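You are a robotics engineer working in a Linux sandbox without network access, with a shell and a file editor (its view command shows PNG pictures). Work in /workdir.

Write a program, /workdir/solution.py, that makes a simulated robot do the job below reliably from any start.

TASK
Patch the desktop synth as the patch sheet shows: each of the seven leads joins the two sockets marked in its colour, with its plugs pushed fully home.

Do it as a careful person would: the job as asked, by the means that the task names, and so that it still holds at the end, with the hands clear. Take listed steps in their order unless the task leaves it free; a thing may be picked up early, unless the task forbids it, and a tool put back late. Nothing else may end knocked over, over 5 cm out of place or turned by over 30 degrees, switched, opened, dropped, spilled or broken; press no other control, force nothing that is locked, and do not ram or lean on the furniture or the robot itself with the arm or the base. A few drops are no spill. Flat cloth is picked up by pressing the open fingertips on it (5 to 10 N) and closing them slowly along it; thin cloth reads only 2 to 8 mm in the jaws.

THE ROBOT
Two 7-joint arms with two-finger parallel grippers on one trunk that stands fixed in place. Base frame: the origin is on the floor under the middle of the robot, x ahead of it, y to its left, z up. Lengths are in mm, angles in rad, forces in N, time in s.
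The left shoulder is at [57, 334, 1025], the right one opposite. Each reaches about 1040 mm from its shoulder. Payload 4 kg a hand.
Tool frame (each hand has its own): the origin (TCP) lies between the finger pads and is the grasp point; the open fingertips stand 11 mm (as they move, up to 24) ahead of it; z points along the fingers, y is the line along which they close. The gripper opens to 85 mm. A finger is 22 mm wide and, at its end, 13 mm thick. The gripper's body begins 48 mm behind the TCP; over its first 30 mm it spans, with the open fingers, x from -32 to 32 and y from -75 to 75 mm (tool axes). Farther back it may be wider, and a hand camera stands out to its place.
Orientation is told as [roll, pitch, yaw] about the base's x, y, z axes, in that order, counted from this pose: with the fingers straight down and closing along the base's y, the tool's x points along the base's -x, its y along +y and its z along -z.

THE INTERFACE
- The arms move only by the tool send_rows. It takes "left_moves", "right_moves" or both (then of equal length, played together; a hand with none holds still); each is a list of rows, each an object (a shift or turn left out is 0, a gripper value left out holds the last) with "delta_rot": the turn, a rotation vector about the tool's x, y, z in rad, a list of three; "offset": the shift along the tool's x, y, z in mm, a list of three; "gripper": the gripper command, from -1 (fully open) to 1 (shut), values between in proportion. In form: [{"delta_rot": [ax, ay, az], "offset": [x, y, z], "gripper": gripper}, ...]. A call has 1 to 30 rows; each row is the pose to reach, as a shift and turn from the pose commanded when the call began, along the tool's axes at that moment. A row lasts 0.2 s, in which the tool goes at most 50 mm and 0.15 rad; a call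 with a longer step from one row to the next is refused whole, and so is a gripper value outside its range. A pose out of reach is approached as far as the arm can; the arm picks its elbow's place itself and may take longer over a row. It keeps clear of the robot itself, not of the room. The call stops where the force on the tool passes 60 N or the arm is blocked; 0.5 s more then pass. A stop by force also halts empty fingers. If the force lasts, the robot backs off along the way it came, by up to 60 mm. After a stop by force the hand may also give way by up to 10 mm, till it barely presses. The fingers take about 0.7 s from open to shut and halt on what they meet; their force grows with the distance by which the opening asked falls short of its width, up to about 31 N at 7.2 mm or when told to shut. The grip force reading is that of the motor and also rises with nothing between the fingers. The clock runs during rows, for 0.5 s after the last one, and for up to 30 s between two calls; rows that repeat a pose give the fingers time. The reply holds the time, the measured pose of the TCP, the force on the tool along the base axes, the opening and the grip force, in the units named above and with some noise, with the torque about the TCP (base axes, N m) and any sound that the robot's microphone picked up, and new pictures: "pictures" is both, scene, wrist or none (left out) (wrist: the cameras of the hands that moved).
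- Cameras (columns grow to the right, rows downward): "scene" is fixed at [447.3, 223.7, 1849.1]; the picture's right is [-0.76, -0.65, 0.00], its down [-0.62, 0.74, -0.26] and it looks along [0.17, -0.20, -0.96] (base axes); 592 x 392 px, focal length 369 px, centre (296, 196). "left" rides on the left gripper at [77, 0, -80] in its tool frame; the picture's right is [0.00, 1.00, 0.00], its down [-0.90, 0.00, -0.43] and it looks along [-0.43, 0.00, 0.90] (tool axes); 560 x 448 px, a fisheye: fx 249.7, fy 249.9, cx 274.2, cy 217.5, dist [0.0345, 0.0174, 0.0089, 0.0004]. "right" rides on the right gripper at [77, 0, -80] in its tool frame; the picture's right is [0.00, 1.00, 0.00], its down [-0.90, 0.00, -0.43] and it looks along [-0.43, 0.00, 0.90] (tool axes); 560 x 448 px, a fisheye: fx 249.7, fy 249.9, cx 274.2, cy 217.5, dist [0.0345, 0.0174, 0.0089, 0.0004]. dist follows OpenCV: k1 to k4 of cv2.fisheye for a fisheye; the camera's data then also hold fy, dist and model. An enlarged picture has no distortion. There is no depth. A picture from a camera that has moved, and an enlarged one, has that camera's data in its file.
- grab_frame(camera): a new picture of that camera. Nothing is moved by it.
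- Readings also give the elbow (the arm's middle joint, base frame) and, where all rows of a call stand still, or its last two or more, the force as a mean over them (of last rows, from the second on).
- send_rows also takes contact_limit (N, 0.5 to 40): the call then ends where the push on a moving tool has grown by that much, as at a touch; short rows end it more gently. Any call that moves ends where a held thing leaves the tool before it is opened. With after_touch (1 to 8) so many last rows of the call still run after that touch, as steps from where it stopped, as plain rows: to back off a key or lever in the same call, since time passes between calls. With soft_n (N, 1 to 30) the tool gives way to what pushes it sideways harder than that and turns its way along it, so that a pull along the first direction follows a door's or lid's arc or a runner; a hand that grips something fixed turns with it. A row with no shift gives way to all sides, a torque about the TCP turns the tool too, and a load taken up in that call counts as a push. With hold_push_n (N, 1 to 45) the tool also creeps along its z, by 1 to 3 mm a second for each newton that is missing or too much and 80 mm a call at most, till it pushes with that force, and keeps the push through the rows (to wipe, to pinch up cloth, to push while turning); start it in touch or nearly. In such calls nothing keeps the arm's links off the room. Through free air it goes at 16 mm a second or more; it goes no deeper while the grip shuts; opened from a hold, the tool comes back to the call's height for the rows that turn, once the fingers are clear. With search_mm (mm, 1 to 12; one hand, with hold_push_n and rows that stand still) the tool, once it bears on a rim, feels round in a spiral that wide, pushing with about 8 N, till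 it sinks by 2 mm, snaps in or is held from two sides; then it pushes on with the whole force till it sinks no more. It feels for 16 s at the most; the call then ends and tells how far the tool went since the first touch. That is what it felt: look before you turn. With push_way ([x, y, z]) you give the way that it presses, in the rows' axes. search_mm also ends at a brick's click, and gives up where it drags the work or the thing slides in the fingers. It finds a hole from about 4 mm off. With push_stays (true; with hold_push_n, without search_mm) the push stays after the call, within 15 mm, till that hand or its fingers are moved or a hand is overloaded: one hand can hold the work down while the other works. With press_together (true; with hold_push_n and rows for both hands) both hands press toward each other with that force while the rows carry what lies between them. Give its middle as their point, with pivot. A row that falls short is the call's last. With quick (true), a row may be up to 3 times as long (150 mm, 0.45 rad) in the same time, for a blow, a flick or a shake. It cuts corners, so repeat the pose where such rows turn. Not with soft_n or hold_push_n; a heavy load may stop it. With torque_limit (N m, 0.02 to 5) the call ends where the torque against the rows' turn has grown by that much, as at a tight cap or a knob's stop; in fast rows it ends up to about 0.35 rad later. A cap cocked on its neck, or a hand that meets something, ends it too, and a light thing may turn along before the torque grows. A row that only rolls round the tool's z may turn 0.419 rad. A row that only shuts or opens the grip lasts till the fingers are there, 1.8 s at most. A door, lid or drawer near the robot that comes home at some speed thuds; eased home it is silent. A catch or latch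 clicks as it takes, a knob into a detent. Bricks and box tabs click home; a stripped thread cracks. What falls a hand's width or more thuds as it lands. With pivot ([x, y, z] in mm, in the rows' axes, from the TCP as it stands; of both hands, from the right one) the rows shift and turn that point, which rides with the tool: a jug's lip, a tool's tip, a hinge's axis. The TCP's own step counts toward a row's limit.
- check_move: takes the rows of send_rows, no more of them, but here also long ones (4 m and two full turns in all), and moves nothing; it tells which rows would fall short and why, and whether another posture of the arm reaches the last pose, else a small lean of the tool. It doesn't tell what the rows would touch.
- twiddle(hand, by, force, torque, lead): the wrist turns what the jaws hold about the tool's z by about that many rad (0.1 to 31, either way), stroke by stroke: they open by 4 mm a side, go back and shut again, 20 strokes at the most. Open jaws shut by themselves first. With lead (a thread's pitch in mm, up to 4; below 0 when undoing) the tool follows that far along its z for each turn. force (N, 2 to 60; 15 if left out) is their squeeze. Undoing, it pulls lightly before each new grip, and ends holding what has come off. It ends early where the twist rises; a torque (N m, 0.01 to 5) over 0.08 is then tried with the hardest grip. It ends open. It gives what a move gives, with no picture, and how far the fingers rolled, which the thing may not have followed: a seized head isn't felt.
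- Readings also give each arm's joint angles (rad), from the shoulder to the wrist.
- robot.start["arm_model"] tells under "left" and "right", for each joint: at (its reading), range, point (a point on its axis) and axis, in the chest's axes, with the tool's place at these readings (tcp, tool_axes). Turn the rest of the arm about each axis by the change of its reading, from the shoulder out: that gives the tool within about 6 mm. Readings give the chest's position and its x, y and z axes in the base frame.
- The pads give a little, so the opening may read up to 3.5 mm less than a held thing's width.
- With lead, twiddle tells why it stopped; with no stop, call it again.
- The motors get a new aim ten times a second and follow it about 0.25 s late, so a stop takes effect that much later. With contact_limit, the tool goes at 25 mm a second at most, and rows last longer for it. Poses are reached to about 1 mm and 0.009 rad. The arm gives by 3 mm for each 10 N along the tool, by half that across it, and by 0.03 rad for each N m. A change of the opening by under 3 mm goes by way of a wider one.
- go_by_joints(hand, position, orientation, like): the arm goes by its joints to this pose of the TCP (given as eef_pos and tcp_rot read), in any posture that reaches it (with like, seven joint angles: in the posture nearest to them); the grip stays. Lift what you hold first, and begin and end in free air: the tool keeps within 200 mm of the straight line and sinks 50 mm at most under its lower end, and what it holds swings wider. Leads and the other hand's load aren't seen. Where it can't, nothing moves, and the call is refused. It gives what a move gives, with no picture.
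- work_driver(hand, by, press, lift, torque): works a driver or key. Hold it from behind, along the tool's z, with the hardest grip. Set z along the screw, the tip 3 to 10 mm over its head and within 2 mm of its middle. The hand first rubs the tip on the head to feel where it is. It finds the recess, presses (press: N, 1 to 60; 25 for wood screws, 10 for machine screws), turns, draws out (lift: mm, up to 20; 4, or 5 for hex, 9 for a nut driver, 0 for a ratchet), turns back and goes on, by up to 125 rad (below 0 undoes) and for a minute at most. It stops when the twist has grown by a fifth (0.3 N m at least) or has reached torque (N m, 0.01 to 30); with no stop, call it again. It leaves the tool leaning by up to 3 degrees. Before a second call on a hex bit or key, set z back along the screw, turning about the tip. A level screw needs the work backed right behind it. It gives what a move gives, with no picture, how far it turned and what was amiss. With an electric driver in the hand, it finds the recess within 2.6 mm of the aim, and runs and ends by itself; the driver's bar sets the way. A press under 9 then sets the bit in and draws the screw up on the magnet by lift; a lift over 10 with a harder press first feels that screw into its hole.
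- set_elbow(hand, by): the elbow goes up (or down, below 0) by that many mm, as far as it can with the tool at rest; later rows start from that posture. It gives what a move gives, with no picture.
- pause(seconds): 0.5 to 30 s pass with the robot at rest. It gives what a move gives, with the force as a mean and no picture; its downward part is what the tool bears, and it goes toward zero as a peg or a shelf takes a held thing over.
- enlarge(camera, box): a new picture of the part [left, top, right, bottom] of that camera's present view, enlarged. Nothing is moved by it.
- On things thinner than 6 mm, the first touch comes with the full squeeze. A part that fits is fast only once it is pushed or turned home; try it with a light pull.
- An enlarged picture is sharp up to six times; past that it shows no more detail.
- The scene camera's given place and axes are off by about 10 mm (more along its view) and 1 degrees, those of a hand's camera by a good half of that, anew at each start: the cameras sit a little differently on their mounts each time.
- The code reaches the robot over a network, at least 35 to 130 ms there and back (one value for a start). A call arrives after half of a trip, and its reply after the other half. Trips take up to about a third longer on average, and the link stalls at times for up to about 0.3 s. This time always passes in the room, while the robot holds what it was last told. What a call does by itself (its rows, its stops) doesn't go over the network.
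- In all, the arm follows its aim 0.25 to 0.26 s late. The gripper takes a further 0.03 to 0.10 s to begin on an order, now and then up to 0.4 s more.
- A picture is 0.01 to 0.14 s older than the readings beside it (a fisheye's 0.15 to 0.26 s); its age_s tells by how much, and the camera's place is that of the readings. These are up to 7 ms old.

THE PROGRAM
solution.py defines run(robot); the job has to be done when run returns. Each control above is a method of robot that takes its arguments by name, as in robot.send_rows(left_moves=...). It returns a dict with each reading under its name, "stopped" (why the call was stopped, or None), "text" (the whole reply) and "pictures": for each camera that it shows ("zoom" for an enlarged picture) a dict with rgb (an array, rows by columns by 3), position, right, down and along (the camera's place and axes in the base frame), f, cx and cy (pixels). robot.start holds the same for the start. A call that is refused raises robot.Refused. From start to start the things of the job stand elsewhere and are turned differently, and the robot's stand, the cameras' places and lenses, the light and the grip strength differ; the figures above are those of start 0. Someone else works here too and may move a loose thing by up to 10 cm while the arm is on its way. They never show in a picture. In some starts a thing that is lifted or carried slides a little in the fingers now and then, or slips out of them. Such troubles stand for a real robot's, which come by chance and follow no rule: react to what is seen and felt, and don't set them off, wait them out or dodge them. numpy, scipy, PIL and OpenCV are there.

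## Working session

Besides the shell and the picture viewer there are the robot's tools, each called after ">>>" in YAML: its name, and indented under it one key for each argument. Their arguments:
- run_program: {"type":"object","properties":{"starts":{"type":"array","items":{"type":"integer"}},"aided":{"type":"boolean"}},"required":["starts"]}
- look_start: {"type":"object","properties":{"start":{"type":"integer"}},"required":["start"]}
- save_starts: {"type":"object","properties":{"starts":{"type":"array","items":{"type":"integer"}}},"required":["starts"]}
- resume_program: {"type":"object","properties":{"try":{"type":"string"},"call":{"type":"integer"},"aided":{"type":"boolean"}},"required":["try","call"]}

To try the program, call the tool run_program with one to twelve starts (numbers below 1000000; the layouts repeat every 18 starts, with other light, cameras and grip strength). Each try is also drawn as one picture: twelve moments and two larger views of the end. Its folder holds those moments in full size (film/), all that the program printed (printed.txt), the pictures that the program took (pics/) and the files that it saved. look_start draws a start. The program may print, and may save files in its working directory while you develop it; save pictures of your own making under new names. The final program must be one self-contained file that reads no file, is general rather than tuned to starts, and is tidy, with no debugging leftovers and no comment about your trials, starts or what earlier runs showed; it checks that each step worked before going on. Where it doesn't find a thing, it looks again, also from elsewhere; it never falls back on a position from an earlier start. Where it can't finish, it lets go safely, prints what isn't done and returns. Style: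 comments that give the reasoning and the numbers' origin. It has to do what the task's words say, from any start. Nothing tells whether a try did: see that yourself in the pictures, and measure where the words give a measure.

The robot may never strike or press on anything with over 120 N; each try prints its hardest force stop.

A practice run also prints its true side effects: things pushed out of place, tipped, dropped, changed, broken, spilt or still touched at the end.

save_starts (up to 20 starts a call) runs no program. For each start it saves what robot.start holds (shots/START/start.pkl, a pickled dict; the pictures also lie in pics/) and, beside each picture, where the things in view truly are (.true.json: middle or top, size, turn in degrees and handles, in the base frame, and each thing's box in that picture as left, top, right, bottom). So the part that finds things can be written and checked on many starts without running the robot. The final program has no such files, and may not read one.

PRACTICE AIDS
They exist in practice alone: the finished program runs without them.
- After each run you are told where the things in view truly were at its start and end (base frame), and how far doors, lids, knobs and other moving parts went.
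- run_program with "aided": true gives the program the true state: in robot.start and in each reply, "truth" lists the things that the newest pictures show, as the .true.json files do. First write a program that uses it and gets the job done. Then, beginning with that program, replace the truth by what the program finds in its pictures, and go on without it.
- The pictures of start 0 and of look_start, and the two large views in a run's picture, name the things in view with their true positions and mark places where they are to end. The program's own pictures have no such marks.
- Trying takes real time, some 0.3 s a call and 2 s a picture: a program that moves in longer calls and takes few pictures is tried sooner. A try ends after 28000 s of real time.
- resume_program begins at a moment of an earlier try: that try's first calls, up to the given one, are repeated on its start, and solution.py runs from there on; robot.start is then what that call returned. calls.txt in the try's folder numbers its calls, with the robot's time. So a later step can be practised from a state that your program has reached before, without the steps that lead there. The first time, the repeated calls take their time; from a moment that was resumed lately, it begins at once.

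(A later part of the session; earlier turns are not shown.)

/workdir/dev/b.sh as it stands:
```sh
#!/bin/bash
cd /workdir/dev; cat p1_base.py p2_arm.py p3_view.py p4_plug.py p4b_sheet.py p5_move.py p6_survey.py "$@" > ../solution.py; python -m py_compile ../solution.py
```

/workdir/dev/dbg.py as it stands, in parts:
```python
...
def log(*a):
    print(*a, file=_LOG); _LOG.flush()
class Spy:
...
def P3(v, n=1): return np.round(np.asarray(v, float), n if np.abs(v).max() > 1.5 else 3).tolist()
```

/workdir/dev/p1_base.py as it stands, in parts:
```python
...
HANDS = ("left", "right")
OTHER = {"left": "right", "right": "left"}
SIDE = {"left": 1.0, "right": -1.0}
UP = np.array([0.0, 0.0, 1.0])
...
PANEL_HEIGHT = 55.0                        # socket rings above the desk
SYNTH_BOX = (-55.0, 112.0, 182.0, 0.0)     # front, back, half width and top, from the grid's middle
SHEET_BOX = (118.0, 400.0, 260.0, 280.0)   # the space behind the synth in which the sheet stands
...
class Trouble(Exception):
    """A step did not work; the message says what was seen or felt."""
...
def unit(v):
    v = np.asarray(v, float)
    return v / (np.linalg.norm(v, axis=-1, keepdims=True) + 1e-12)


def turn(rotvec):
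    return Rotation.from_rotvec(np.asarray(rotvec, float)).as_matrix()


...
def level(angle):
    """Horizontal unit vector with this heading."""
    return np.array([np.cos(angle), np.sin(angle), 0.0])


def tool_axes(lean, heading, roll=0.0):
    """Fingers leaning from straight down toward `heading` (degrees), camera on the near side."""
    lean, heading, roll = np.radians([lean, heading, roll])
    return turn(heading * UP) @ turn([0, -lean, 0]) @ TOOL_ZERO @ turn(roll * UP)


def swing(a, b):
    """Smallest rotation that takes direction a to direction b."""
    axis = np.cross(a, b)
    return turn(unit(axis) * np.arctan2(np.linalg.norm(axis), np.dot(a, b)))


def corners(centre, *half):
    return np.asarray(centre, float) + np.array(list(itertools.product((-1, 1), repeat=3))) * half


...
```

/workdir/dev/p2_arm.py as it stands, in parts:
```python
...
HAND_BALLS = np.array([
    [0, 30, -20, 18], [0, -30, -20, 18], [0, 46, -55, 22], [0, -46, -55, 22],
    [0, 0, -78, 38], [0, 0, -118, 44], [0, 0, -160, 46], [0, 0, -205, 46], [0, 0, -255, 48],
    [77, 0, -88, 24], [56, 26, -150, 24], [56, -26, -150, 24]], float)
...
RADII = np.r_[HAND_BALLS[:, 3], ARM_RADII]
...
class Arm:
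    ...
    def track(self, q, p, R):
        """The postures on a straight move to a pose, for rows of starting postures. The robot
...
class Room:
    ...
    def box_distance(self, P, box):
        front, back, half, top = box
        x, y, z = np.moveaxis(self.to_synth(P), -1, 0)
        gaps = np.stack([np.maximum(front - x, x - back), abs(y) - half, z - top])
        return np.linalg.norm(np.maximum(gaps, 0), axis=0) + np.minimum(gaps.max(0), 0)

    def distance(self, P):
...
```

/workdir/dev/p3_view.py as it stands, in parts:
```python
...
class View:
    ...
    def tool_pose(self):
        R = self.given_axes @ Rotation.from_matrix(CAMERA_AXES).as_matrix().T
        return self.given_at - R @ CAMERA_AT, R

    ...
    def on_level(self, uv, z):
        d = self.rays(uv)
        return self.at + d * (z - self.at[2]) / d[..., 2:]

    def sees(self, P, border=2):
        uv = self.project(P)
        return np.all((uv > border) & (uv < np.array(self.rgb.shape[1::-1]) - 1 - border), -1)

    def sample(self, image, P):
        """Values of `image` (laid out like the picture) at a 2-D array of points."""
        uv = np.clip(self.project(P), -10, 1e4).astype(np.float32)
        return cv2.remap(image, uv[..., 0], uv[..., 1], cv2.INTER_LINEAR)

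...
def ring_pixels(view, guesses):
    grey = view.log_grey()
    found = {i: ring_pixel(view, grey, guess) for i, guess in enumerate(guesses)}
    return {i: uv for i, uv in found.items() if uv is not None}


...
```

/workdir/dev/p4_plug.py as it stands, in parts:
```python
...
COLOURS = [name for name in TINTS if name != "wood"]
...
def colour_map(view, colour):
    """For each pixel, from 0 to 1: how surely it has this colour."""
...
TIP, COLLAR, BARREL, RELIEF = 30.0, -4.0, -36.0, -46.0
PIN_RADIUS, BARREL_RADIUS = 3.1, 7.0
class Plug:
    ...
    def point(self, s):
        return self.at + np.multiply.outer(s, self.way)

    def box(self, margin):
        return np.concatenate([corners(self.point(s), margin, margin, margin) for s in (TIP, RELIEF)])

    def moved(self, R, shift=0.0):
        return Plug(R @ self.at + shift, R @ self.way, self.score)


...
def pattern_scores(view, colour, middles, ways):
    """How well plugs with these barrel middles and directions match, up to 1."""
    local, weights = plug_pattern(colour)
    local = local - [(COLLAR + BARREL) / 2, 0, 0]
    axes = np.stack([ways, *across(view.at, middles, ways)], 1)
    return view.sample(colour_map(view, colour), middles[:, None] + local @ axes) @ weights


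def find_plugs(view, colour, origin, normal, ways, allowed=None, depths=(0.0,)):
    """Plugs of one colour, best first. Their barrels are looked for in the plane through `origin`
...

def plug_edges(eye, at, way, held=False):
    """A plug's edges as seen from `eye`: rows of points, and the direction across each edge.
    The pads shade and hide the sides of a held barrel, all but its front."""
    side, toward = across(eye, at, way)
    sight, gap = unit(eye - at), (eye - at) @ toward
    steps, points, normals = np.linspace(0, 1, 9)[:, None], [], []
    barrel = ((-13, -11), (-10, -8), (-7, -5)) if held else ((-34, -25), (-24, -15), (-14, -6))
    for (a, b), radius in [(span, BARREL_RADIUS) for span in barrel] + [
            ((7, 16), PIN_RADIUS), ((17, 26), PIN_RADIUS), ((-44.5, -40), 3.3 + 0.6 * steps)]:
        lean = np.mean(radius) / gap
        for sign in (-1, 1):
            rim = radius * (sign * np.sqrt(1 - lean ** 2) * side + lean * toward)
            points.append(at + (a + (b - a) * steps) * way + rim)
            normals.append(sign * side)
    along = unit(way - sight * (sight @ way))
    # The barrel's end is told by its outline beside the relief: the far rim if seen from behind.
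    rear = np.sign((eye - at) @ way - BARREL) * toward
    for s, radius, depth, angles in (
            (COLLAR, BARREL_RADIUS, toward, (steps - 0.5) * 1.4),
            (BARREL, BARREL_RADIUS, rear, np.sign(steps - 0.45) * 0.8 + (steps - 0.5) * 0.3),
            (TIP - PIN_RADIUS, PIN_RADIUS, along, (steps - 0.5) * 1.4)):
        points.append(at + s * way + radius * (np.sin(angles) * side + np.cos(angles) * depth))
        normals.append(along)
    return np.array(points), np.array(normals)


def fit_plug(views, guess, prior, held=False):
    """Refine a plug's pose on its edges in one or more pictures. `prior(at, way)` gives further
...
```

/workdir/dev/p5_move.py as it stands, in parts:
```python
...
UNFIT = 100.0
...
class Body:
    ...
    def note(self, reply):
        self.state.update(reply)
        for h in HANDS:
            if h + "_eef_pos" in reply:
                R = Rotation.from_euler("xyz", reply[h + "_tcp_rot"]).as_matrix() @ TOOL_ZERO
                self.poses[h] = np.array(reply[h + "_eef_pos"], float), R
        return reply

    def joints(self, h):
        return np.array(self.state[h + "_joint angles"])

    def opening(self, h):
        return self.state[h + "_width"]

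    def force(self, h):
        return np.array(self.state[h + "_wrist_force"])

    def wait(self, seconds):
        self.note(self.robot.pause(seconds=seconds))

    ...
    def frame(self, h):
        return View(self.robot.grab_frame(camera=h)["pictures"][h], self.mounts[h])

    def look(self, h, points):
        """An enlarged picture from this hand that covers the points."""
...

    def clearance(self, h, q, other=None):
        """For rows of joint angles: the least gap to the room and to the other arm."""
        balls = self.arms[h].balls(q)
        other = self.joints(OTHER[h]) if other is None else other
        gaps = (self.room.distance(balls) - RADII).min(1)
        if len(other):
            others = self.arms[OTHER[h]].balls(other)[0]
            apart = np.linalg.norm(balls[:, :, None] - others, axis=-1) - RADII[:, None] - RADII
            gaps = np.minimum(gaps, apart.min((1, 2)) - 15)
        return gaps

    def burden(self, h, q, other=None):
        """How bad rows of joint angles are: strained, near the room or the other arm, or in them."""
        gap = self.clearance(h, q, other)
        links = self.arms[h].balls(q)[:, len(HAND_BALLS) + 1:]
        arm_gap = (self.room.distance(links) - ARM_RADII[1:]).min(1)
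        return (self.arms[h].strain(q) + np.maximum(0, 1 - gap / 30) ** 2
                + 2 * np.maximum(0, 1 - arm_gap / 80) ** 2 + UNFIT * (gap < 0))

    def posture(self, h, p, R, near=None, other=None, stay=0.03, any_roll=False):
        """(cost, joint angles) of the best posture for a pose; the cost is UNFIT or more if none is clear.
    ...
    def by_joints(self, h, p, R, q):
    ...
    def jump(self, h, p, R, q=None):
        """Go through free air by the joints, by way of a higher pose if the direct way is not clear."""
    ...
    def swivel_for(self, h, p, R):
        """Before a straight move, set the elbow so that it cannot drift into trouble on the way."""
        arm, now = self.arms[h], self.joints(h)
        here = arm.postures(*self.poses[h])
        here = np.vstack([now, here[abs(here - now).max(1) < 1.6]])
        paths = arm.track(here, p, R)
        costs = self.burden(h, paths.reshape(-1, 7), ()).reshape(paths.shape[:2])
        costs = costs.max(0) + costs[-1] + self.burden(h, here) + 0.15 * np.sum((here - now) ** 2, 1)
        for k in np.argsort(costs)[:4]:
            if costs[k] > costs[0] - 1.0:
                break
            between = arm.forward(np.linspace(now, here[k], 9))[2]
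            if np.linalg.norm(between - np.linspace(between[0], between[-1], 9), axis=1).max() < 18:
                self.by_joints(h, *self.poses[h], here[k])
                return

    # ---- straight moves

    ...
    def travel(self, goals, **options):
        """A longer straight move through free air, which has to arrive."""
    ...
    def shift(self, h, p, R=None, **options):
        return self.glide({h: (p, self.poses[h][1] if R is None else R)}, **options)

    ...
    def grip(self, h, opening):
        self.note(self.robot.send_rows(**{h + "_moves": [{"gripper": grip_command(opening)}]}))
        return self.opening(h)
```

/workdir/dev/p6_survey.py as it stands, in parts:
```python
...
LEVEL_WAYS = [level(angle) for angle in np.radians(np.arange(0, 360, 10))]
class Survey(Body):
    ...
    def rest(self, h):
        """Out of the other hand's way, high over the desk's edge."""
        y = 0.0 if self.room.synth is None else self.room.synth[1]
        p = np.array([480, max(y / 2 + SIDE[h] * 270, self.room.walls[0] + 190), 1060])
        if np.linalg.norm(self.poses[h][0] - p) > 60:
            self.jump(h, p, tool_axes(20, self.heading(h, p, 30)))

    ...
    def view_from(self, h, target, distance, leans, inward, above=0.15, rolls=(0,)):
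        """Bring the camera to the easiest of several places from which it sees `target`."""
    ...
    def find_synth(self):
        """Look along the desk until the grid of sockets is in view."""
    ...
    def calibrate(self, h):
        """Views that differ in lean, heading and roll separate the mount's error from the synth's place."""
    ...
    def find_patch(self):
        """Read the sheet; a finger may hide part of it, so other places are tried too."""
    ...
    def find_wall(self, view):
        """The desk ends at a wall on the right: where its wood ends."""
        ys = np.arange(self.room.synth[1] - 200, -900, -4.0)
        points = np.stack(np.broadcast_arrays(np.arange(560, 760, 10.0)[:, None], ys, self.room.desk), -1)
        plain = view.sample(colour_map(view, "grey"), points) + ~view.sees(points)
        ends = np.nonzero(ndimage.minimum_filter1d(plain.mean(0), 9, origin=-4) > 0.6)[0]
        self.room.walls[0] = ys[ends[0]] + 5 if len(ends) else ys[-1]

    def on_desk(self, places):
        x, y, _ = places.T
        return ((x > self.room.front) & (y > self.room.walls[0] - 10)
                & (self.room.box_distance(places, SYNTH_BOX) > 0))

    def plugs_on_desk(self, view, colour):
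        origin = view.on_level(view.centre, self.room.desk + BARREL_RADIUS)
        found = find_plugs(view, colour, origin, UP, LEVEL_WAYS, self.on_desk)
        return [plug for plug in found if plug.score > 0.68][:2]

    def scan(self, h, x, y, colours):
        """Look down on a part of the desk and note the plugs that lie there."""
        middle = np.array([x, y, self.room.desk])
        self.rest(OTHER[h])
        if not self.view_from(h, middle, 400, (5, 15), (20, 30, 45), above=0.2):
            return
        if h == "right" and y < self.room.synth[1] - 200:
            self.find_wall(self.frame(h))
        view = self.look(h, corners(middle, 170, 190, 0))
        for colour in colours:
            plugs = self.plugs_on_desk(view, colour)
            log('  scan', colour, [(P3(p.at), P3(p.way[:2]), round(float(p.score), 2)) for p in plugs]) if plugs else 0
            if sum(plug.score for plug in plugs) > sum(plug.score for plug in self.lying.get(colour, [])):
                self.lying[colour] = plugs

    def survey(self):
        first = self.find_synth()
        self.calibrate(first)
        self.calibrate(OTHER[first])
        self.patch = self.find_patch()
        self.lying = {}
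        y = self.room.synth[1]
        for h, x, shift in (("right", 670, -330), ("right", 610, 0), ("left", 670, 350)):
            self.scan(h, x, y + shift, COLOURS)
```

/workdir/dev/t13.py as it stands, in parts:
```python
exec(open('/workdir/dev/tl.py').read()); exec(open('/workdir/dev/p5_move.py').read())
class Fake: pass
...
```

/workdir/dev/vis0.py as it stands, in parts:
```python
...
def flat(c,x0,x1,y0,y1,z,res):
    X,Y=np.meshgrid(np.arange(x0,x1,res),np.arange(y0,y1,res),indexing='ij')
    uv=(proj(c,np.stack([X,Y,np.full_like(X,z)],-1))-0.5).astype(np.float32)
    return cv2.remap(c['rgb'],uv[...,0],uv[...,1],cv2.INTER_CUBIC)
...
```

View /workdir/v/a.png

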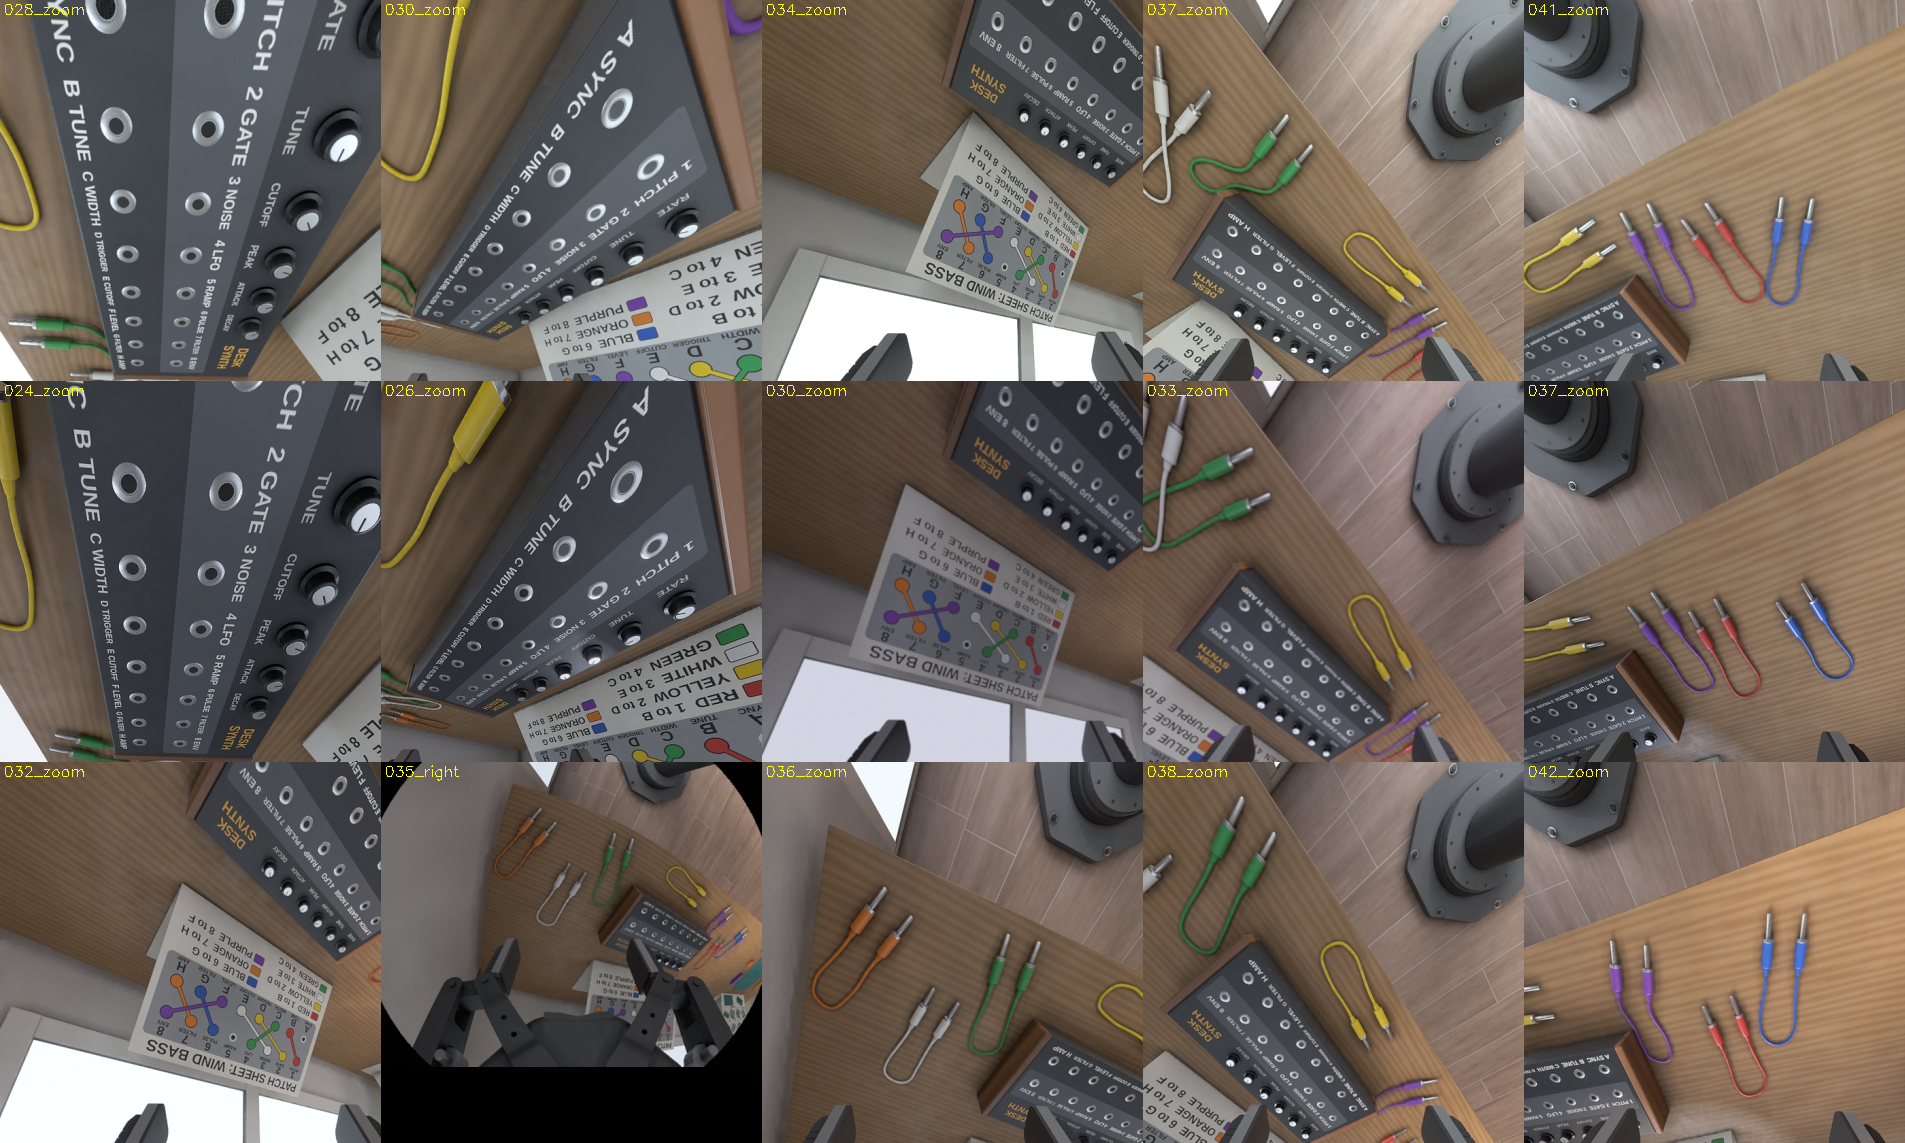

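```bash
cd /workdir; python - <<'E'
s=open('/workdir/dev/p6_survey.py').read()
a=s.index("    def on_desk(self")
s=s[:a]+'''    def on_desk(self, places):
        x, y, _ = places.T
        return ((x > self.room.front) & (y > self.room.walls[0] - 10)
                & (self.room.box_distance(places, SYNTH_BOX) > 0) & (self.room.box_distance(places, SHEET_BOX) > -40))

    def plugs_on_desk(self, view, colour):
        origin = view.on_level(view.centre, self.room.desk + BARREL_RADIUS)
        found = find_plugs(view, colour, origin, UP, LEVEL_WAYS, self.on_desk)
        found = [plug for plug in found if plug.score > 0.68][:2]
        if colour == "white":
            found = [white_way_round(view, plug) for plug in found]
        return [plug for plug in found if view.sees(plug.point([TIP + 8, RELIEF - 25])).all()]

    def scan(self, h, x, y, colours):
        """Look down on a part of the desk and note the plugs that lie there."""
        middle = np.array([x, y, self.room.desk])
        self.rest(OTHER[h])
        if not self.view_from(h, middle, 400, (5, 15), (20, 30, 45), above=0.2):
            return
        if h == "right":
            self.find_wall(self.frame(h))
        view = self.look(h, corners(middle, 170, 190, 0))
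        for colour in colours:
            plugs = self.plugs_on_desk(view, colour)
            log('  scan', colour, [(P3(p.at), P3(p.way[:2]), round(float(p.score), 2)) for p in plugs]) if plugs else 0
            if sum(plug.score for plug in plugs) > sum(plug.score for plug in self.lying.get(colour, [])):
                self.lying[colour] = plugs

    def survey(self):
        first = self.find_synth()
        self.calibrate(first)
        self.calibrate(OTHER[first])
        self.patch = self.find_patch()
        self.lying = {}
        y = self.room.synth[1]
        self.scan("right", 640, max(y - 130, -240), COLOURS)      # from here the wall is seen too
        self.scan("right", 670, max(y - 350, self.room.walls[0] + 190), COLOURS)
        self.scan("left", 640, y + 130, COLOURS)
        self.scan("left", 670, y + 380, COLOURS)


'''
s=s.replace("        self.room.walls[0] = ys[ends[0]] + 5 if len(ends) else ys[-1]\n","        self.room.walls[0] = min(self.room.walls[0], ys[ends[0]] + 5 if len(ends) else ys[-1])\n        log('  wall', ys[ends[0]] if len(ends) else None)\n")
open('/workdir/dev/p6_survey.py','w').write(s)
s=open('/workdir/dev/p4_plug.py').read()
a=s.index("def plug_edges")
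s=s[:a]+'''def white_way_round(view, plug):
    """A bright pin looks like a white cable, but it ends while the cable goes on."""
    middle = plug.point(BARREL / 2)
    spokes = turn(np.radians(np.arange(-45, 46, 1.5))[:, None] * UP) @ plug.way
    reach = np.array([[38], [43], [48]])[..., None] * spokes - BARREL / 2 * plug.way
    ahead, behind = (view.sample(colour_map(view, "white"), middle + sign * reach - 3 * UP).max(1).mean()
                     for sign in (1, -1))
    return Plug(plug.point(BARREL), -plug.way, plug.score) if ahead > behind + 0.25 else plug


'''+s[a:]
open('/workdir/dev/p4_plug.py','w').write(s)
E
cat > dev/p7_job.py <<'E'
# --------------------------------------------------------------------------- the job

# The closed pads reach from 14 mm behind the TCP to 23.5 mm ahead of it.
PAD_AT = np.array([0.0, 0.0, 15.0])        # where an upright plug's axis crosses the pads
PAD_ON = -26.0                             # that place on the plug: the fingertips end 14 mm above the socket
PICK_HEIGHT = 25.0                         # TCP over the desk: the fingertips stay 1.5 mm clear of it
BARREL_WIDTHS = (12.0, 15.3)               # readings with nothing but a barrel in the jaws
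HANG_HEIGHT = 60.0                         # shoulder of a dangling plug over the desk: the pin clears other leads
CARRY_HEIGHT = 130.0                       # shoulder over the sockets: the pin passes over the arches
LANE = -103.0                              # the free strip in front of the synth, from the grid's middle


class Patcher(Survey):
    """Plugs lie with their pins toward the robot, and no grasp on the desk holds them so that they can
    be stood upright over the synth. So one hand lifts a lead, the other takes the plug that dangles,
    the first lets go and takes its own plug anew as it dangles, and both plug in one after the other."""

    def __init__(self, robot):
        super().__init__(robot)
        self.held = {}                     # hand: its plug in the tool frame
        self.flat = set()                  # hands that hold a plug as it lay on the desk
        self.seated = {}                   # socket: colour

    # ---- what the hands hold

    def has_barrel(self, h):
        return BARREL_WIDTHS[0] < self.opening(h) < BARREL_WIDTHS[1]

    def close_on(self, h, plug):
        self.grip(h, 0)
        if not self.has_barrel(h):
            raise Trouble(f"the {h} jaws closed to {self.opening(h)} mm, not on a barrel")
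        p, R = self.poses[h]
        local = plug.moved(R.T, -R.T @ p)
        self.held[h] = Plug(local.at * [1, 0, 1], local.way * [1, 0, 1])     # the pads centre it

    def let_go(self, h, opening):
        self.grip(h, opening)
        self.held.pop(h, None)
        self.flat.discard(h)

    def plug_in_hand(self, h):
        p, R = self.poses[h]
        return self.held[h].moved(R, p)

    def holding(self, h, at, heading, tilt=0.0):
        """The pose that puts the held plug's shoulder at `at`, upright or with its tail tilted ahead."""
        local = self.held[h]
        R = tool_axes(np.degrees(np.arctan2(local.way[0], local.way[2])) - tilt, heading)
        R = R @ swing(local.way, unit(local.way * [1, 0, 1]))
        return at - R @ local.at, R

    def in_lane(self, y, height):
        x0, y0, _, yaw = self.room.synth
        return np.array([x0 + LANE - np.clip(y - y0, -190, 190) * np.tan(yaw), y, self.room.desk + height])

    # ---- picking a lead up

    def crowding(self, view, plug):
        """How much of other leads, or of its own cable, lies where the fingers would close."""
        s, t = np.meshgrid(np.arange(-33, -6, 1.5), np.r_[-32:-9:1.5, 10:33:1.5])
        places = plug.point(s) + t[..., None] * np.cross(UP, plug.way) - 4 * UP
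        taken = view.sample(sum(colour_map(view, colour) for colour in COLOURS), places)
        return float(np.mean(taken * np.where(abs(t) < 20, 1.5, 0.6)))

    def pick_pose(self, plug, roll):
        tail = np.degrees(np.arctan2(-plug.way[1], -plug.way[0]))
        return np.r_[plug.point(-20)[:2], self.room.desk + PICK_HEIGHT], tool_axes(0, tail, roll)

    def best_grasp(self, view, plugs, avoid):
        options = []
        for plug, h, roll in itertools.product(plugs, HANDS, (0, 180)):
            p, R = self.pick_pose(plug, roll)
            cost, q = self.posture(h, p + 80 * UP, R, other=(), stay=0.01)
            if cost < UNFIT:
                low = self.arms[h].track(q[None], p, R)[-1]
                parts = (cost, self.burden(h, low, (), hand_gap=-12)[0], 25 * self.crowding(view, plug), 3 * (1 - plug.score),
                         roll / 400, max(0, -SIDE[h] * (p[1] - self.room.synth[1])) / 150,
                         3 * sum(np.linalg.norm(p - place) < 15 for place in avoid))
                log('   grasp', P3(p), h, roll, P3(parts, 2))
                options.append((sum(parts), len(options), h, plug, roll, q))
        if not options or min(options)[0] >= UNFIT:
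            raise Trouble("no plug of the lead can be grasped where it lies")
        return min(options)[2:]

    def see_lying(self, colour):
        """A fresh look at a lead on the desk; if it is not where it was last seen, the desk is searched."""
        y0 = self.room.synth[1]
        spots = [("right", 600, y0 - 100), ("left", 600, y0 + 130), ("left", 670, y0 + 380),
                 ("right", 670, max(y0 - 350, self.room.walls[0] + 190)), ("left", 700, y0 + 620)]
        last = self.lying[colour][0].at[1] if self.lying.get(colour) else y0
        spots.sort(key=lambda spot: abs(spot[2] - last))
        for spot in [None] + spots:
            if spot:
                self.lying[colour] = []
                self.scan(*spot, [colour])
            if self.lying.get(colour):
                middle = np.mean([plug.point(-30) for plug in self.lying[colour]], axis=0)
                h = "left" if middle[1] > y0 - 20 else "right"
                self.rest(OTHER[h])
                self.grip(h, 85) if self.opening(h) < 60 else None
                if self.view_from(h, middle, 260, (5, 15), (20, 35, 50), above=0.25):
                    view = self.look(h, corners(middle, 115, 115, 0))
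                    self.lying[colour] = self.plugs_on_desk(view, colour)
                    if self.lying[colour]:
                        return view
        raise Trouble(f"the {colour} lead was not found")

    def pick(self, colour, avoid):
        """Take one plug from the desk, from straight above, and lift the lead till the other dangles."""
        view = self.see_lying(colour)
        h, plug, roll, q = self.best_grasp(view, self.lying[colour], avoid)
        p, R = self.pick_pose(plug, roll)
        self.rest(OTHER[h])
        self.jump(h, p + 80 * UP, R, q)
        self.grip(h, 36)                   # narrow enough to pass the plug that lies 44 mm beside it
        view = self.look(h, corners(plug.point(-25), 60, 60, 0))
        near = [other for other in self.plugs_on_desk(view, colour)
                if np.linalg.norm(other.point(-20) - plug.point(-20)) < 20 and abs(other.way @ plug.way) > 0.9]
        if not near:
            raise Trouble(f"the {colour} plug is no longer where it was")
        plug = near[0]
        if plug.way @ self.lying[colour][0].way < 0 and plug.way @ R[:, 0] * (90 - roll) < 0:
            roll = 180 - roll
        p, R = self.pick_pose(plug, roll)
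        avoid.append(p)
        self.place(h, p + 22 * UP, R, within=1.5)
        self.shift(h, p, R, contact_limit=8)
        try:
            if self.poses[h][0][2] > p[2] + 5:
                raise Trouble(f"the {h} fingers met something beside the {colour} plug")
            self.close_on(h, plug)
        except Trouble:
            self.grip(h, 36)
            self.shift(h, p + 90 * UP)
            raise
        self.flat.add(h)
        self.roll = roll
        self.travel({h: (p + 110 * UP, R)}, speed=80)

    # ---- from hand to hand

    def hang_pose(self, h, y):
        """A pose from which the lead's free plug dangles over the lane at y. The cable leaves the
        held plug's tail and droops; how far out and how far down was measured in pictures."""
        heading = -SIDE[h] * 75
        spot = self.in_lane(y, HANG_HEIGHT)
        if h in self.flat:
            return spot - 78 * level(np.radians(heading)) + 270 * UP, tool_axes(10, heading, self.roll)
        return self.holding(h, spot - 90 * level(np.radians(heading)) + 195 * UP, heading, tilt=25)

    def bring_to_lane(self, h, y):
        here = self.poses[h][0][1]
        stop = np.clip(here - SIDE[h] * 40, self.room.walls[0] + 240, 520)
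        for place in ([stop, y] if abs(stop - y) > 60 else [y]):
            p, R = self.hang_pose(h, place)
            if self.swivel_for(h, p, R) < 12:
                self.travel({h: (p, R)}, speed=100)
            else:
                self.jump(h, p, R)

    def see_hanging(self, h, colour, guess, margin):
        view = self.look(h, guess.box(margin))
        origin = guess.point(-20)
        normal = unit((origin - view.at) * [1, 1, 0])
        ways = [turn(angle * normal) @ -UP for angle in np.radians([-24, -12, 0, 12, 24])]
        found = find_plugs(view, colour, origin, normal, ways, depths=np.linspace(-1, 1, 7) * 1.3 * margin,
                           allowed=lambda places: np.linalg.norm(places - origin, axis=1) < 1.7 * margin + 20)
        fits = [fit_plug([view], plug, lambda at, way: way[:2] / 0.06) for plug in found[:3]]
        log('  hanging', h, P3(guess.at), [(P3(f.at), P3(f.way), round(float(p.score), 2), round(float(f.score), 2)) for p, f in zip(found, fits)])
        scores = [plug.score + fit.score for plug, fit in zip(found, fits)]
        return fits[np.argmax(scores)] if found and max(scores) > 1.15 else None

    def take(self, h, colour, y, lean):
        """Grasp the dangling plug with the fingers leaning, and the camera below them."""
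        plug = Plug(self.in_lane(y, HANG_HEIGHT), -UP)
        self.grip(h, 85) if self.opening(h) < 80 else None
        for inward, back, margin in ((22, 125, 55), (38, 135, 60), (15, 170, 90)):
            R = tool_axes(lean, self.heading(h, plug.at, inward))
            self.jump(h, plug.point(PAD_ON) - back * R[:, 2], R)
            self.wait(1.5)                 # the swing dies down
            seen = self.see_hanging(h, colour, plug, margin)
            if seen:
                break
        else:
            raise Trouble(f"no {colour} plug is seen dangling")
        for short in (32, 12):
            plug = seen
            self.travel({h: (plug.point(PAD_ON) - R @ (PAD_AT + [-0.5 * short, 0, short]), R)}, opening=56)
            seen = self.see_hanging(h, colour, plug, 20)
            if not seen:
                raise Trouble(f"the dangling {colour} plug went out of sight")
            if np.linalg.norm(seen.at - plug.at) < 8:
                break
        # Keep the angle between fingers and plug, whichever way the plug leans.
        local = R.T @ seen.way
        R = R @ turn([0, np.clip(np.arctan2(local[0], local[2]) - np.radians(lean), -0.12, 0.12) * 0.7, 0])
        self.place(h, seen.point(PAD_ON) - R @ PAD_AT, R, within=1.5)
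        self.close_on(h, seen)

    def release_to_dangle(self, h, y):
        """Bring the plug to where it will hang from the other hand, so that it swings little, and open."""
        other = OTHER[h]
        heading = self.heading(h, self.in_lane(y, 0), 25)
        R = tool_axes(35, heading, self.roll if h in self.flat else 0)
        p = self.in_lane(y, HANG_HEIGHT + 45) - 15 * level(np.radians(heading)) - 18 * R[:, 2]
        self.travel({h: (p, R), other: self.hang_pose(other, y)}, speed=90)
        self.let_go(h, 85)
        self.shift(h, p - 60 * R[:, 2])

    # ---- plugging in

    def plan_socket(self, h, socket):
        """(lean, heading) for a socket. Steep fingers clear the plugs in front best; far sockets need more lean."""
        options = []
        for lean, inward in itertools.product((34, 37, 40, 43, 46), (15, 22, 30, 40)):
            heading = self.heading(h, socket, inward)
            R = tool_axes(lean, heading)
            p = socket - PAD_ON * UP - R @ PAD_AT
            cost = max(self.posture(h, p + [8, -SIDE[h] * 5, z], R, other=(), stay=0)[0] for z in (0, CARRY_HEIGHT - 20))
            options.append((cost + 0.04 * (lean - 34) + 0.01 * abs(-SIDE[h] * heading - 40), lean, heading))
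        if min(options)[0] >= UNFIT:
            raise Trouble(f"the {h} hand cannot reach the socket at {socket.round()}")
        return min(options)[1:]

    def measure_in_hand(self, h, colour, view):
        """The plug may have slid or swivelled between the pads; it can only lie in their middle plane."""
        p, R = view.tool_pose()
        old = self.held[h]
        pivot = old.point(PAD_ON)
        ways = turn(np.radians(np.arange(-18, 19, 3.0))[:, None] * [0, 1, 0]) @ old.way
        tries = [(pivot + (slide - 20 - PAD_ON) * way + side * np.cross([0, 1, 0], way), way,
                  (slide / 40) ** 2 + (side / 20) ** 2 + 2 * (1 - way @ old.way))
                 for way in ways for slide in np.arange(-14, 14.1, 1) for side in (-4, -2, 0, 2, 4)]
        middles, ways, changes = map(np.array, zip(*tries))
        best = np.argmax(pattern_scores(view, colour, middles @ R.T + p, ways @ R.T) - changes)

        def prior(at, way):
            at, way = R.T @ (at - p), R.T @ way
            return np.r_[(at - old.at * [1, 0, 1]) / [4, 0.8, 4], (way - old.way * [1, 0, 1]) / [0.05, 0.01, 0.05]]

        fits = [fit_plug([view], start.moved(R, p), prior, held=True)
                for start in (old, Plug(middles[best] + 20 * ways[best], ways[best]))]
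        fit = max(fits, key=lambda plug: plug.score)
        self.held[h] = fit.moved(R.T, -R.T @ p)
        log('  in hand', h, P3(old.at), P3(old.way), '->', [(P3(k.at), P3(k.way), round(float(k.score), 2)) for k in (f.moved(R.T, -R.T @ p) for f in fits)], P3(fit.misses, 2))

    def socket_offset(self, view, socket):
        """Where this picture has the nearby rings, against the survey."""
        sockets = self.sockets()
        near = [k for k in range(16) if k not in self.seated and np.linalg.norm(sockets[k] - socket) < 65]
        seen = ring_pixels(view, sockets[near])
        offsets = [view.on_level(uv, socket[2]) - sockets[near[k]] for k, uv in seen.items()]
        log('  rings', [P3(o[:2]) for o in offsets])
        return np.median(offsets, axis=0) if offsets else np.zeros(3)

    def seated_height(self, view, colour, socket):
        """(how far a plug's shoulder stands over this socket, how well a plug matches there)."""
        tries = np.array([[x, y, z] for z in np.arange(-4, 28, 0.5) for x in (-1, 0, 1) for y in (-1, 0, 1)], float)
        scores = pattern_scores(view, colour, socket + tries + 20 * UP, np.tile(-UP, (len(tries), 1)))
        best = scores > scores.max() - 0.02
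        guess = Plug(socket + tries[best].mean(0), -UP)
        fit = fit_plug([view], guess, lambda at, way: np.r_[(at - socket)[:2] / 0.5, way[:2] / 0.005], held=True)
        log('  seated?', colour, P3(guess.at - socket), P3(fit.at - socket), round(float(scores.max()), 2), round(float(fit.score), 2))
        return fit.at[2] - socket[2], scores.max()

    def push(self, h, newtons, rows, **options):
        way = self.poses[h][1].T @ -UP
        return self.note(self.robot.send_rows(**{h + "_moves": [{}] * rows}, hold_push_n=newtons,
                                              push_way=way.tolist(), **options))

    def insert(self, h, colour, k, heading):
        socket = self.sockets()[k]
        self.travel({h: self.holding(h, socket + (TIP + 22) * UP, heading)}, speed=70)
        view = self.look(h, np.vstack([self.plug_in_hand(h).box(12), corners(socket, 30, 45, 0)]))
        self.measure_in_hand(h, colour, view)
        if OTHER[h] in self.held: self.look(OTHER[h], self.plug_in_hand(h).box(14))  # log
        offset = self.socket_offset(view, socket)
        ahead = level(np.radians(heading))
        aim = socket + offset - 0.6 * ahead * (offset @ ahead)
        p, R = self.holding(h, aim + (TIP + 3) * UP, heading)
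        self.place(h, p, R, within=0.6, speed=40)
        self.shift(h, p - 17 * UP, R, contact_limit=7)
        log('  entered', P3(self.plug_in_hand(h).at - socket), P3(self.force(h)))
        if self.plug_in_hand(h).point(TIP)[2] > socket[2] - 6:
            self.push(h, 15, 3, search_mm=5)
        self.push(h, 24, 12)
        log('  pushed', h, colour, P3(self.plug_in_hand(h).at - socket), P3(self.force(h)), 'aim', P3(aim - socket), 'heading', round(heading))
        self.let_go(h, 28)
        p, R = self.poses[h]
        self.shift(h, p - 45 * R[:, 2], contact_limit=8)
        self.seated_height(self.look(h, Plug(socket, -UP).box(16)), colour, socket)
        self.seated[k] = colour
        self.travel({h: (p - 120 * R[:, 2] + 20 * UP, R)}, speed=70)

    def plug_in(self, colour, sockets, plans):
        spots = {h: self.sockets()[k] for h, k in sockets.items()}
        first = "left" if spots["left"][1] + spots["right"][1] < 0 else "right"
        second = OTHER[first]
        over = {first: spots[first] + (CARRY_HEIGHT - 20) * UP}
        over[second] = over[first] + [-15, SIDE[second] * 118, 0]
        lane = np.mean([self.plug_in_hand(h).at for h in HANDS], axis=0)
        self.travel({h: self.holding(h, self.in_lane(lane[1] + SIDE[h] * 62, PANEL_HEIGHT + CARRY_HEIGHT), plans[h][1])
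                     for h in HANDS}, speed=90)
        self.travel({h: self.holding(h, over[h], plans[h][1]) for h in HANDS}, speed=90)
        self.insert(first, colour, sockets[first], plans[first][1])
        self.rest(first)
        self.travel({second: self.holding(second, spots[second] + (CARRY_HEIGHT - 25) * UP, plans[second][1])}, speed=70)
        self.insert(second, colour, sockets[second], plans[second][1])

    def patch_lead(self, colour):
        places = self.sockets()
        sockets = dict(zip(HANDS, sorted(self.patch[colour], key=lambda k: -places[k][1])))
        plans = {h: self.plan_socket(h, places[k]) for h, k in sockets.items()}
        y = np.clip(places[self.patch[colour], 1].mean(), -120, 120)
        log('LEAD', colour, sockets, plans, 't', self.state['time'])
        self.pick(colour, [])
        (h,) = self.held
        self.bring_to_lane(h, y)
        self.take(OTHER[h], colour, y, plans[OTHER[h]][0])
        self.release_to_dangle(h, y)
        self.take(h, colour, y, plans[h][0])
        self.plug_in(colour, sockets, plans)


E
python - <<'E'
s=open('/workdir/dev/p5_move.py').read()
s=s.replace('''                self.by_joints(h, *self.poses[h], here[k])
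                return
''','''                self.by_joints(h, *self.poses[h], here[k])
                return costs[k]
        return costs[0]
''')
s=s.replace('''    def clearance(self, h, q, other=None):
        """For rows of joint angles: the least gap to the room and to the other arm."""
        balls = self.arms[h].balls(q)
        other = self.joints(OTHER[h]) if other is None else other
        gaps = (self.room.distance(balls) - RADII).min(1)
''','''    def clearance(self, h, q, other=None, hand_gap=0):
        """For rows of joint angles: the least gap to the room and to the other arm."""
        balls = self.arms[h].balls(q)
        other = self.joints(OTHER[h]) if other is None else other
        gaps = self.room.distance(balls) - RADII
        gaps[:, :len(HAND_BALLS)] -= hand_gap
        gaps = gaps.min(1)
''').replace("def burden(self, h, q, other=None):","def burden(self, h, q, other=None, hand_gap=0):").replace("gap = self.clearance(h, q, other)\n        links","gap = self.clearance(h, q, other, hand_gap)\n        links")
s=s.replace("        for k in np.argsort(costs)[:4]:","        log('   swivel', h, round(costs[0], 1), round(costs.min(), 1)) if costs[0] > 2 else 0\n        for k in np.argsort(costs)[:4]:")
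open('/workdir/dev/p5_move.py','w').write(s)
E
cat > dev/e6.py <<'E'
def run(robot):
    b = Patcher(Spy(robot))
    try:
        b.survey()
        log('synth', b.room.synth.round(3).tolist(), round(b.misfit, 2), 'wall', b.room.walls[0], b.patch)
        log('mounts', [(m.error.round(2).tolist(), m.cast.round(3).tolist()) for m in b.mounts.values()])
        log('lying', {c: len(p) for c, p in b.lying.items()})
        for c in ('yellow', 'white', 'green', 'red', 'blue', 'purple', 'orange'):
            b.patch_lead(c)
        for h in HANDS: b.rest(h)
    except Exception: log(_tb.format_exc())
    for h in HANDS: b.frame(h)
    b.robot.enlarge(camera='scene', box=[150, 60, 450, 300])
    _pk.dump(b.robot.calls, open('calls.pkl', 'wb'))
E
dev/b.sh p7_job.py dbg.py e6.py
```

```text
(no output)
```

>>> run_program:
  starts: [3,12]

```text
start 3: the program ran to its end; ended at 115 s after 58 calls; force stops 0; side effects: synth yellow lead a is still touched; synth yellow lead is still touched; picture: runs/008_start3/film.png
truly, at the start (base frame, mm): red synth lead middle [725.0, 284.0, 743.0]; red synth plug middle [632.0, 248.0, 747.0], turned -101.0 degrees; red synth plug middle [625.0, 291.0, 747.0], turned 112.0 degrees; yellow synth lead middle [581.0, -10.0, 743.0]; yellow synth plug middle [548.0, 84.0, 747.0], turned 172.0 degrees; yellow synth plug middle [592.0, 89.0, 747.0], turned 66.0 degrees; white synth lead middle [716.0, -326.0, 747.0]; white synth plug middle [628.0, -363.0, 747.0], turned -67.0 degrees; white synth plug middle [623.0, -322.0, 749.0], turned -74.0 degrees; green synth lead middle [654.0, -250.0, 744.0]; green synth plug middle [571.0, -237.0, 747.0], turned -102.0 degrees; green synth plug middle [572.0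, -193.0, 747.0], turned 95.0 degrees; blue synth lead middle [755.0, 350.0, 743.0]; blue synth plug middle [658.0, 373.0, 747.0], turned -136.0 degrees; blue synth plug middle [677.0, 412.0, 747.0], turned 82.0 degrees; orange synth lead middle [674.0, -441.0, 743.0]
truly, at the end (base frame, mm): red synth lead middle [725.0, 284.0, 743.0]; red synth plug middle [632.0, 248.0, 747.0], turned -101.0 degrees; red synth plug middle [625.0, 291.0, 747.0], turned 112.0 degrees; yellow synth lead middle [599.0, 10.0, 962.0]; yellow synth plug middle [578.0, 90.0, 1050.0], turned -79.0 degrees; yellow synth plug middle [625.0, 24.0, 810.0], turned 136.0 degrees; white synth lead middle [716.0, -326.0, 747.0]; white synth plug middle [628.0, -363.0, 747.0], turned -67.0 degrees; white synth plug middle [623.0, -322.0, 749.0], turned -74.0 degrees; green synth lead middle [654.0, -250.0, 744.0]; blue synth lead middle [755.0, 350.0, 743.0]; blue synth plug middle [658.0, 373.0, 747.0], turned -136.0 degrees; blue synth plug middle [677.0, 412.0, 747.0], turned 82.0 degrees; orange synth lead middle [674.0, -441.0, 743.0]; orange synth plug middle [579.0, -481.0, 747.0], turned -100.0 degrees; orange synth plug middle [577.0, -437.0, 747.0], turned -84.0 degrees

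start 12: the program ran to its end; ended at 440 s after 232 calls; force stops 0; side effects: synth red lead a is still touched; synth red lead is still touched; picture: runs/008_start12/film.png
truly, at the start (base frame, mm): red synth lead middle [788.0, 336.0, 743.0]; red synth plug middle [692.0, 309.0, 747.0], turned -107.0 degrees; red synth plug middle [689.0, 353.0, 747.0], turned 107.0 degrees; yellow synth lead middle [562.0, -44.0, 743.0]; yellow synth plug middle [555.0, 55.0, 747.0], turned 156.0 degrees; yellow synth plug middle [599.0, 49.0, 747.0], turned 50.0 degrees; white synth lead middle [776.0, -339.0, 743.0]; white synth plug middle [676.0, -346.0, 747.0], turned -121.0 degrees; white synth plug middle [683.0, -302.0, 747.0], turned 119.0 degrees; green synth lead middle [666.0, -230.0, 743.0]; green synth plug middle [573.0, -267.0, 747.0], turned -103.0 degrees; green synth plug middle [566.0, -224.0, 747.0], turned 138.0 degrees; blue synth lead middle [701.0, 410.0, 743.0]; blue synth plug middle [601.0, 417.0, 747.0], turned -127.0 degrees; blue synth plug middle [614.0, 459.0, 747.0], turned 91.0 degrees; orange synth lead middle [678.0, -474.0, 743.0]
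truly, at the end (base frame, mm): red synth lead middle [606.0, 125.0, 961.0]; red synth plug middle [586.0, 204.0, 1051.0], turned -101.0 degrees; red synth plug middle [632.0, 142.0, 809.0], turned 139.0 degrees; yellow synth lead middle [735.0, 33.0, 836.0]; yellow synth plug middle [739.0, 125.0, 802.0], turned -4.0 degrees; yellow synth plug middle [678.0, 24.0, 815.0], turned 118.0 degrees; white synth lead middle [761.0, 17.0, 826.0]; white synth plug middle [658.0, -11.0, 802.0], turned 86.0 degrees; white synth plug middle [728.0, 60.0, 803.0], turned -70.0 degrees; green synth lead middle [732.0, 63.0, 882.0]; green synth plug middle [724.0, 20.0, 806.0], turned 106.0 degrees; green synth plug middle [682.0, 64.0, 803.0], turned -63.0 degrees; blue synth lead middle [701.0, 410.0, 743.0]; blue synth plug middle [601.0, 417.0, 747.0], turned -127.0 degrees; blue synth plug middle [614.0, 459.0, 747.0], turned 91.0 degrees; orange synth lead middle [678.0, -474.0, 743.0]
```

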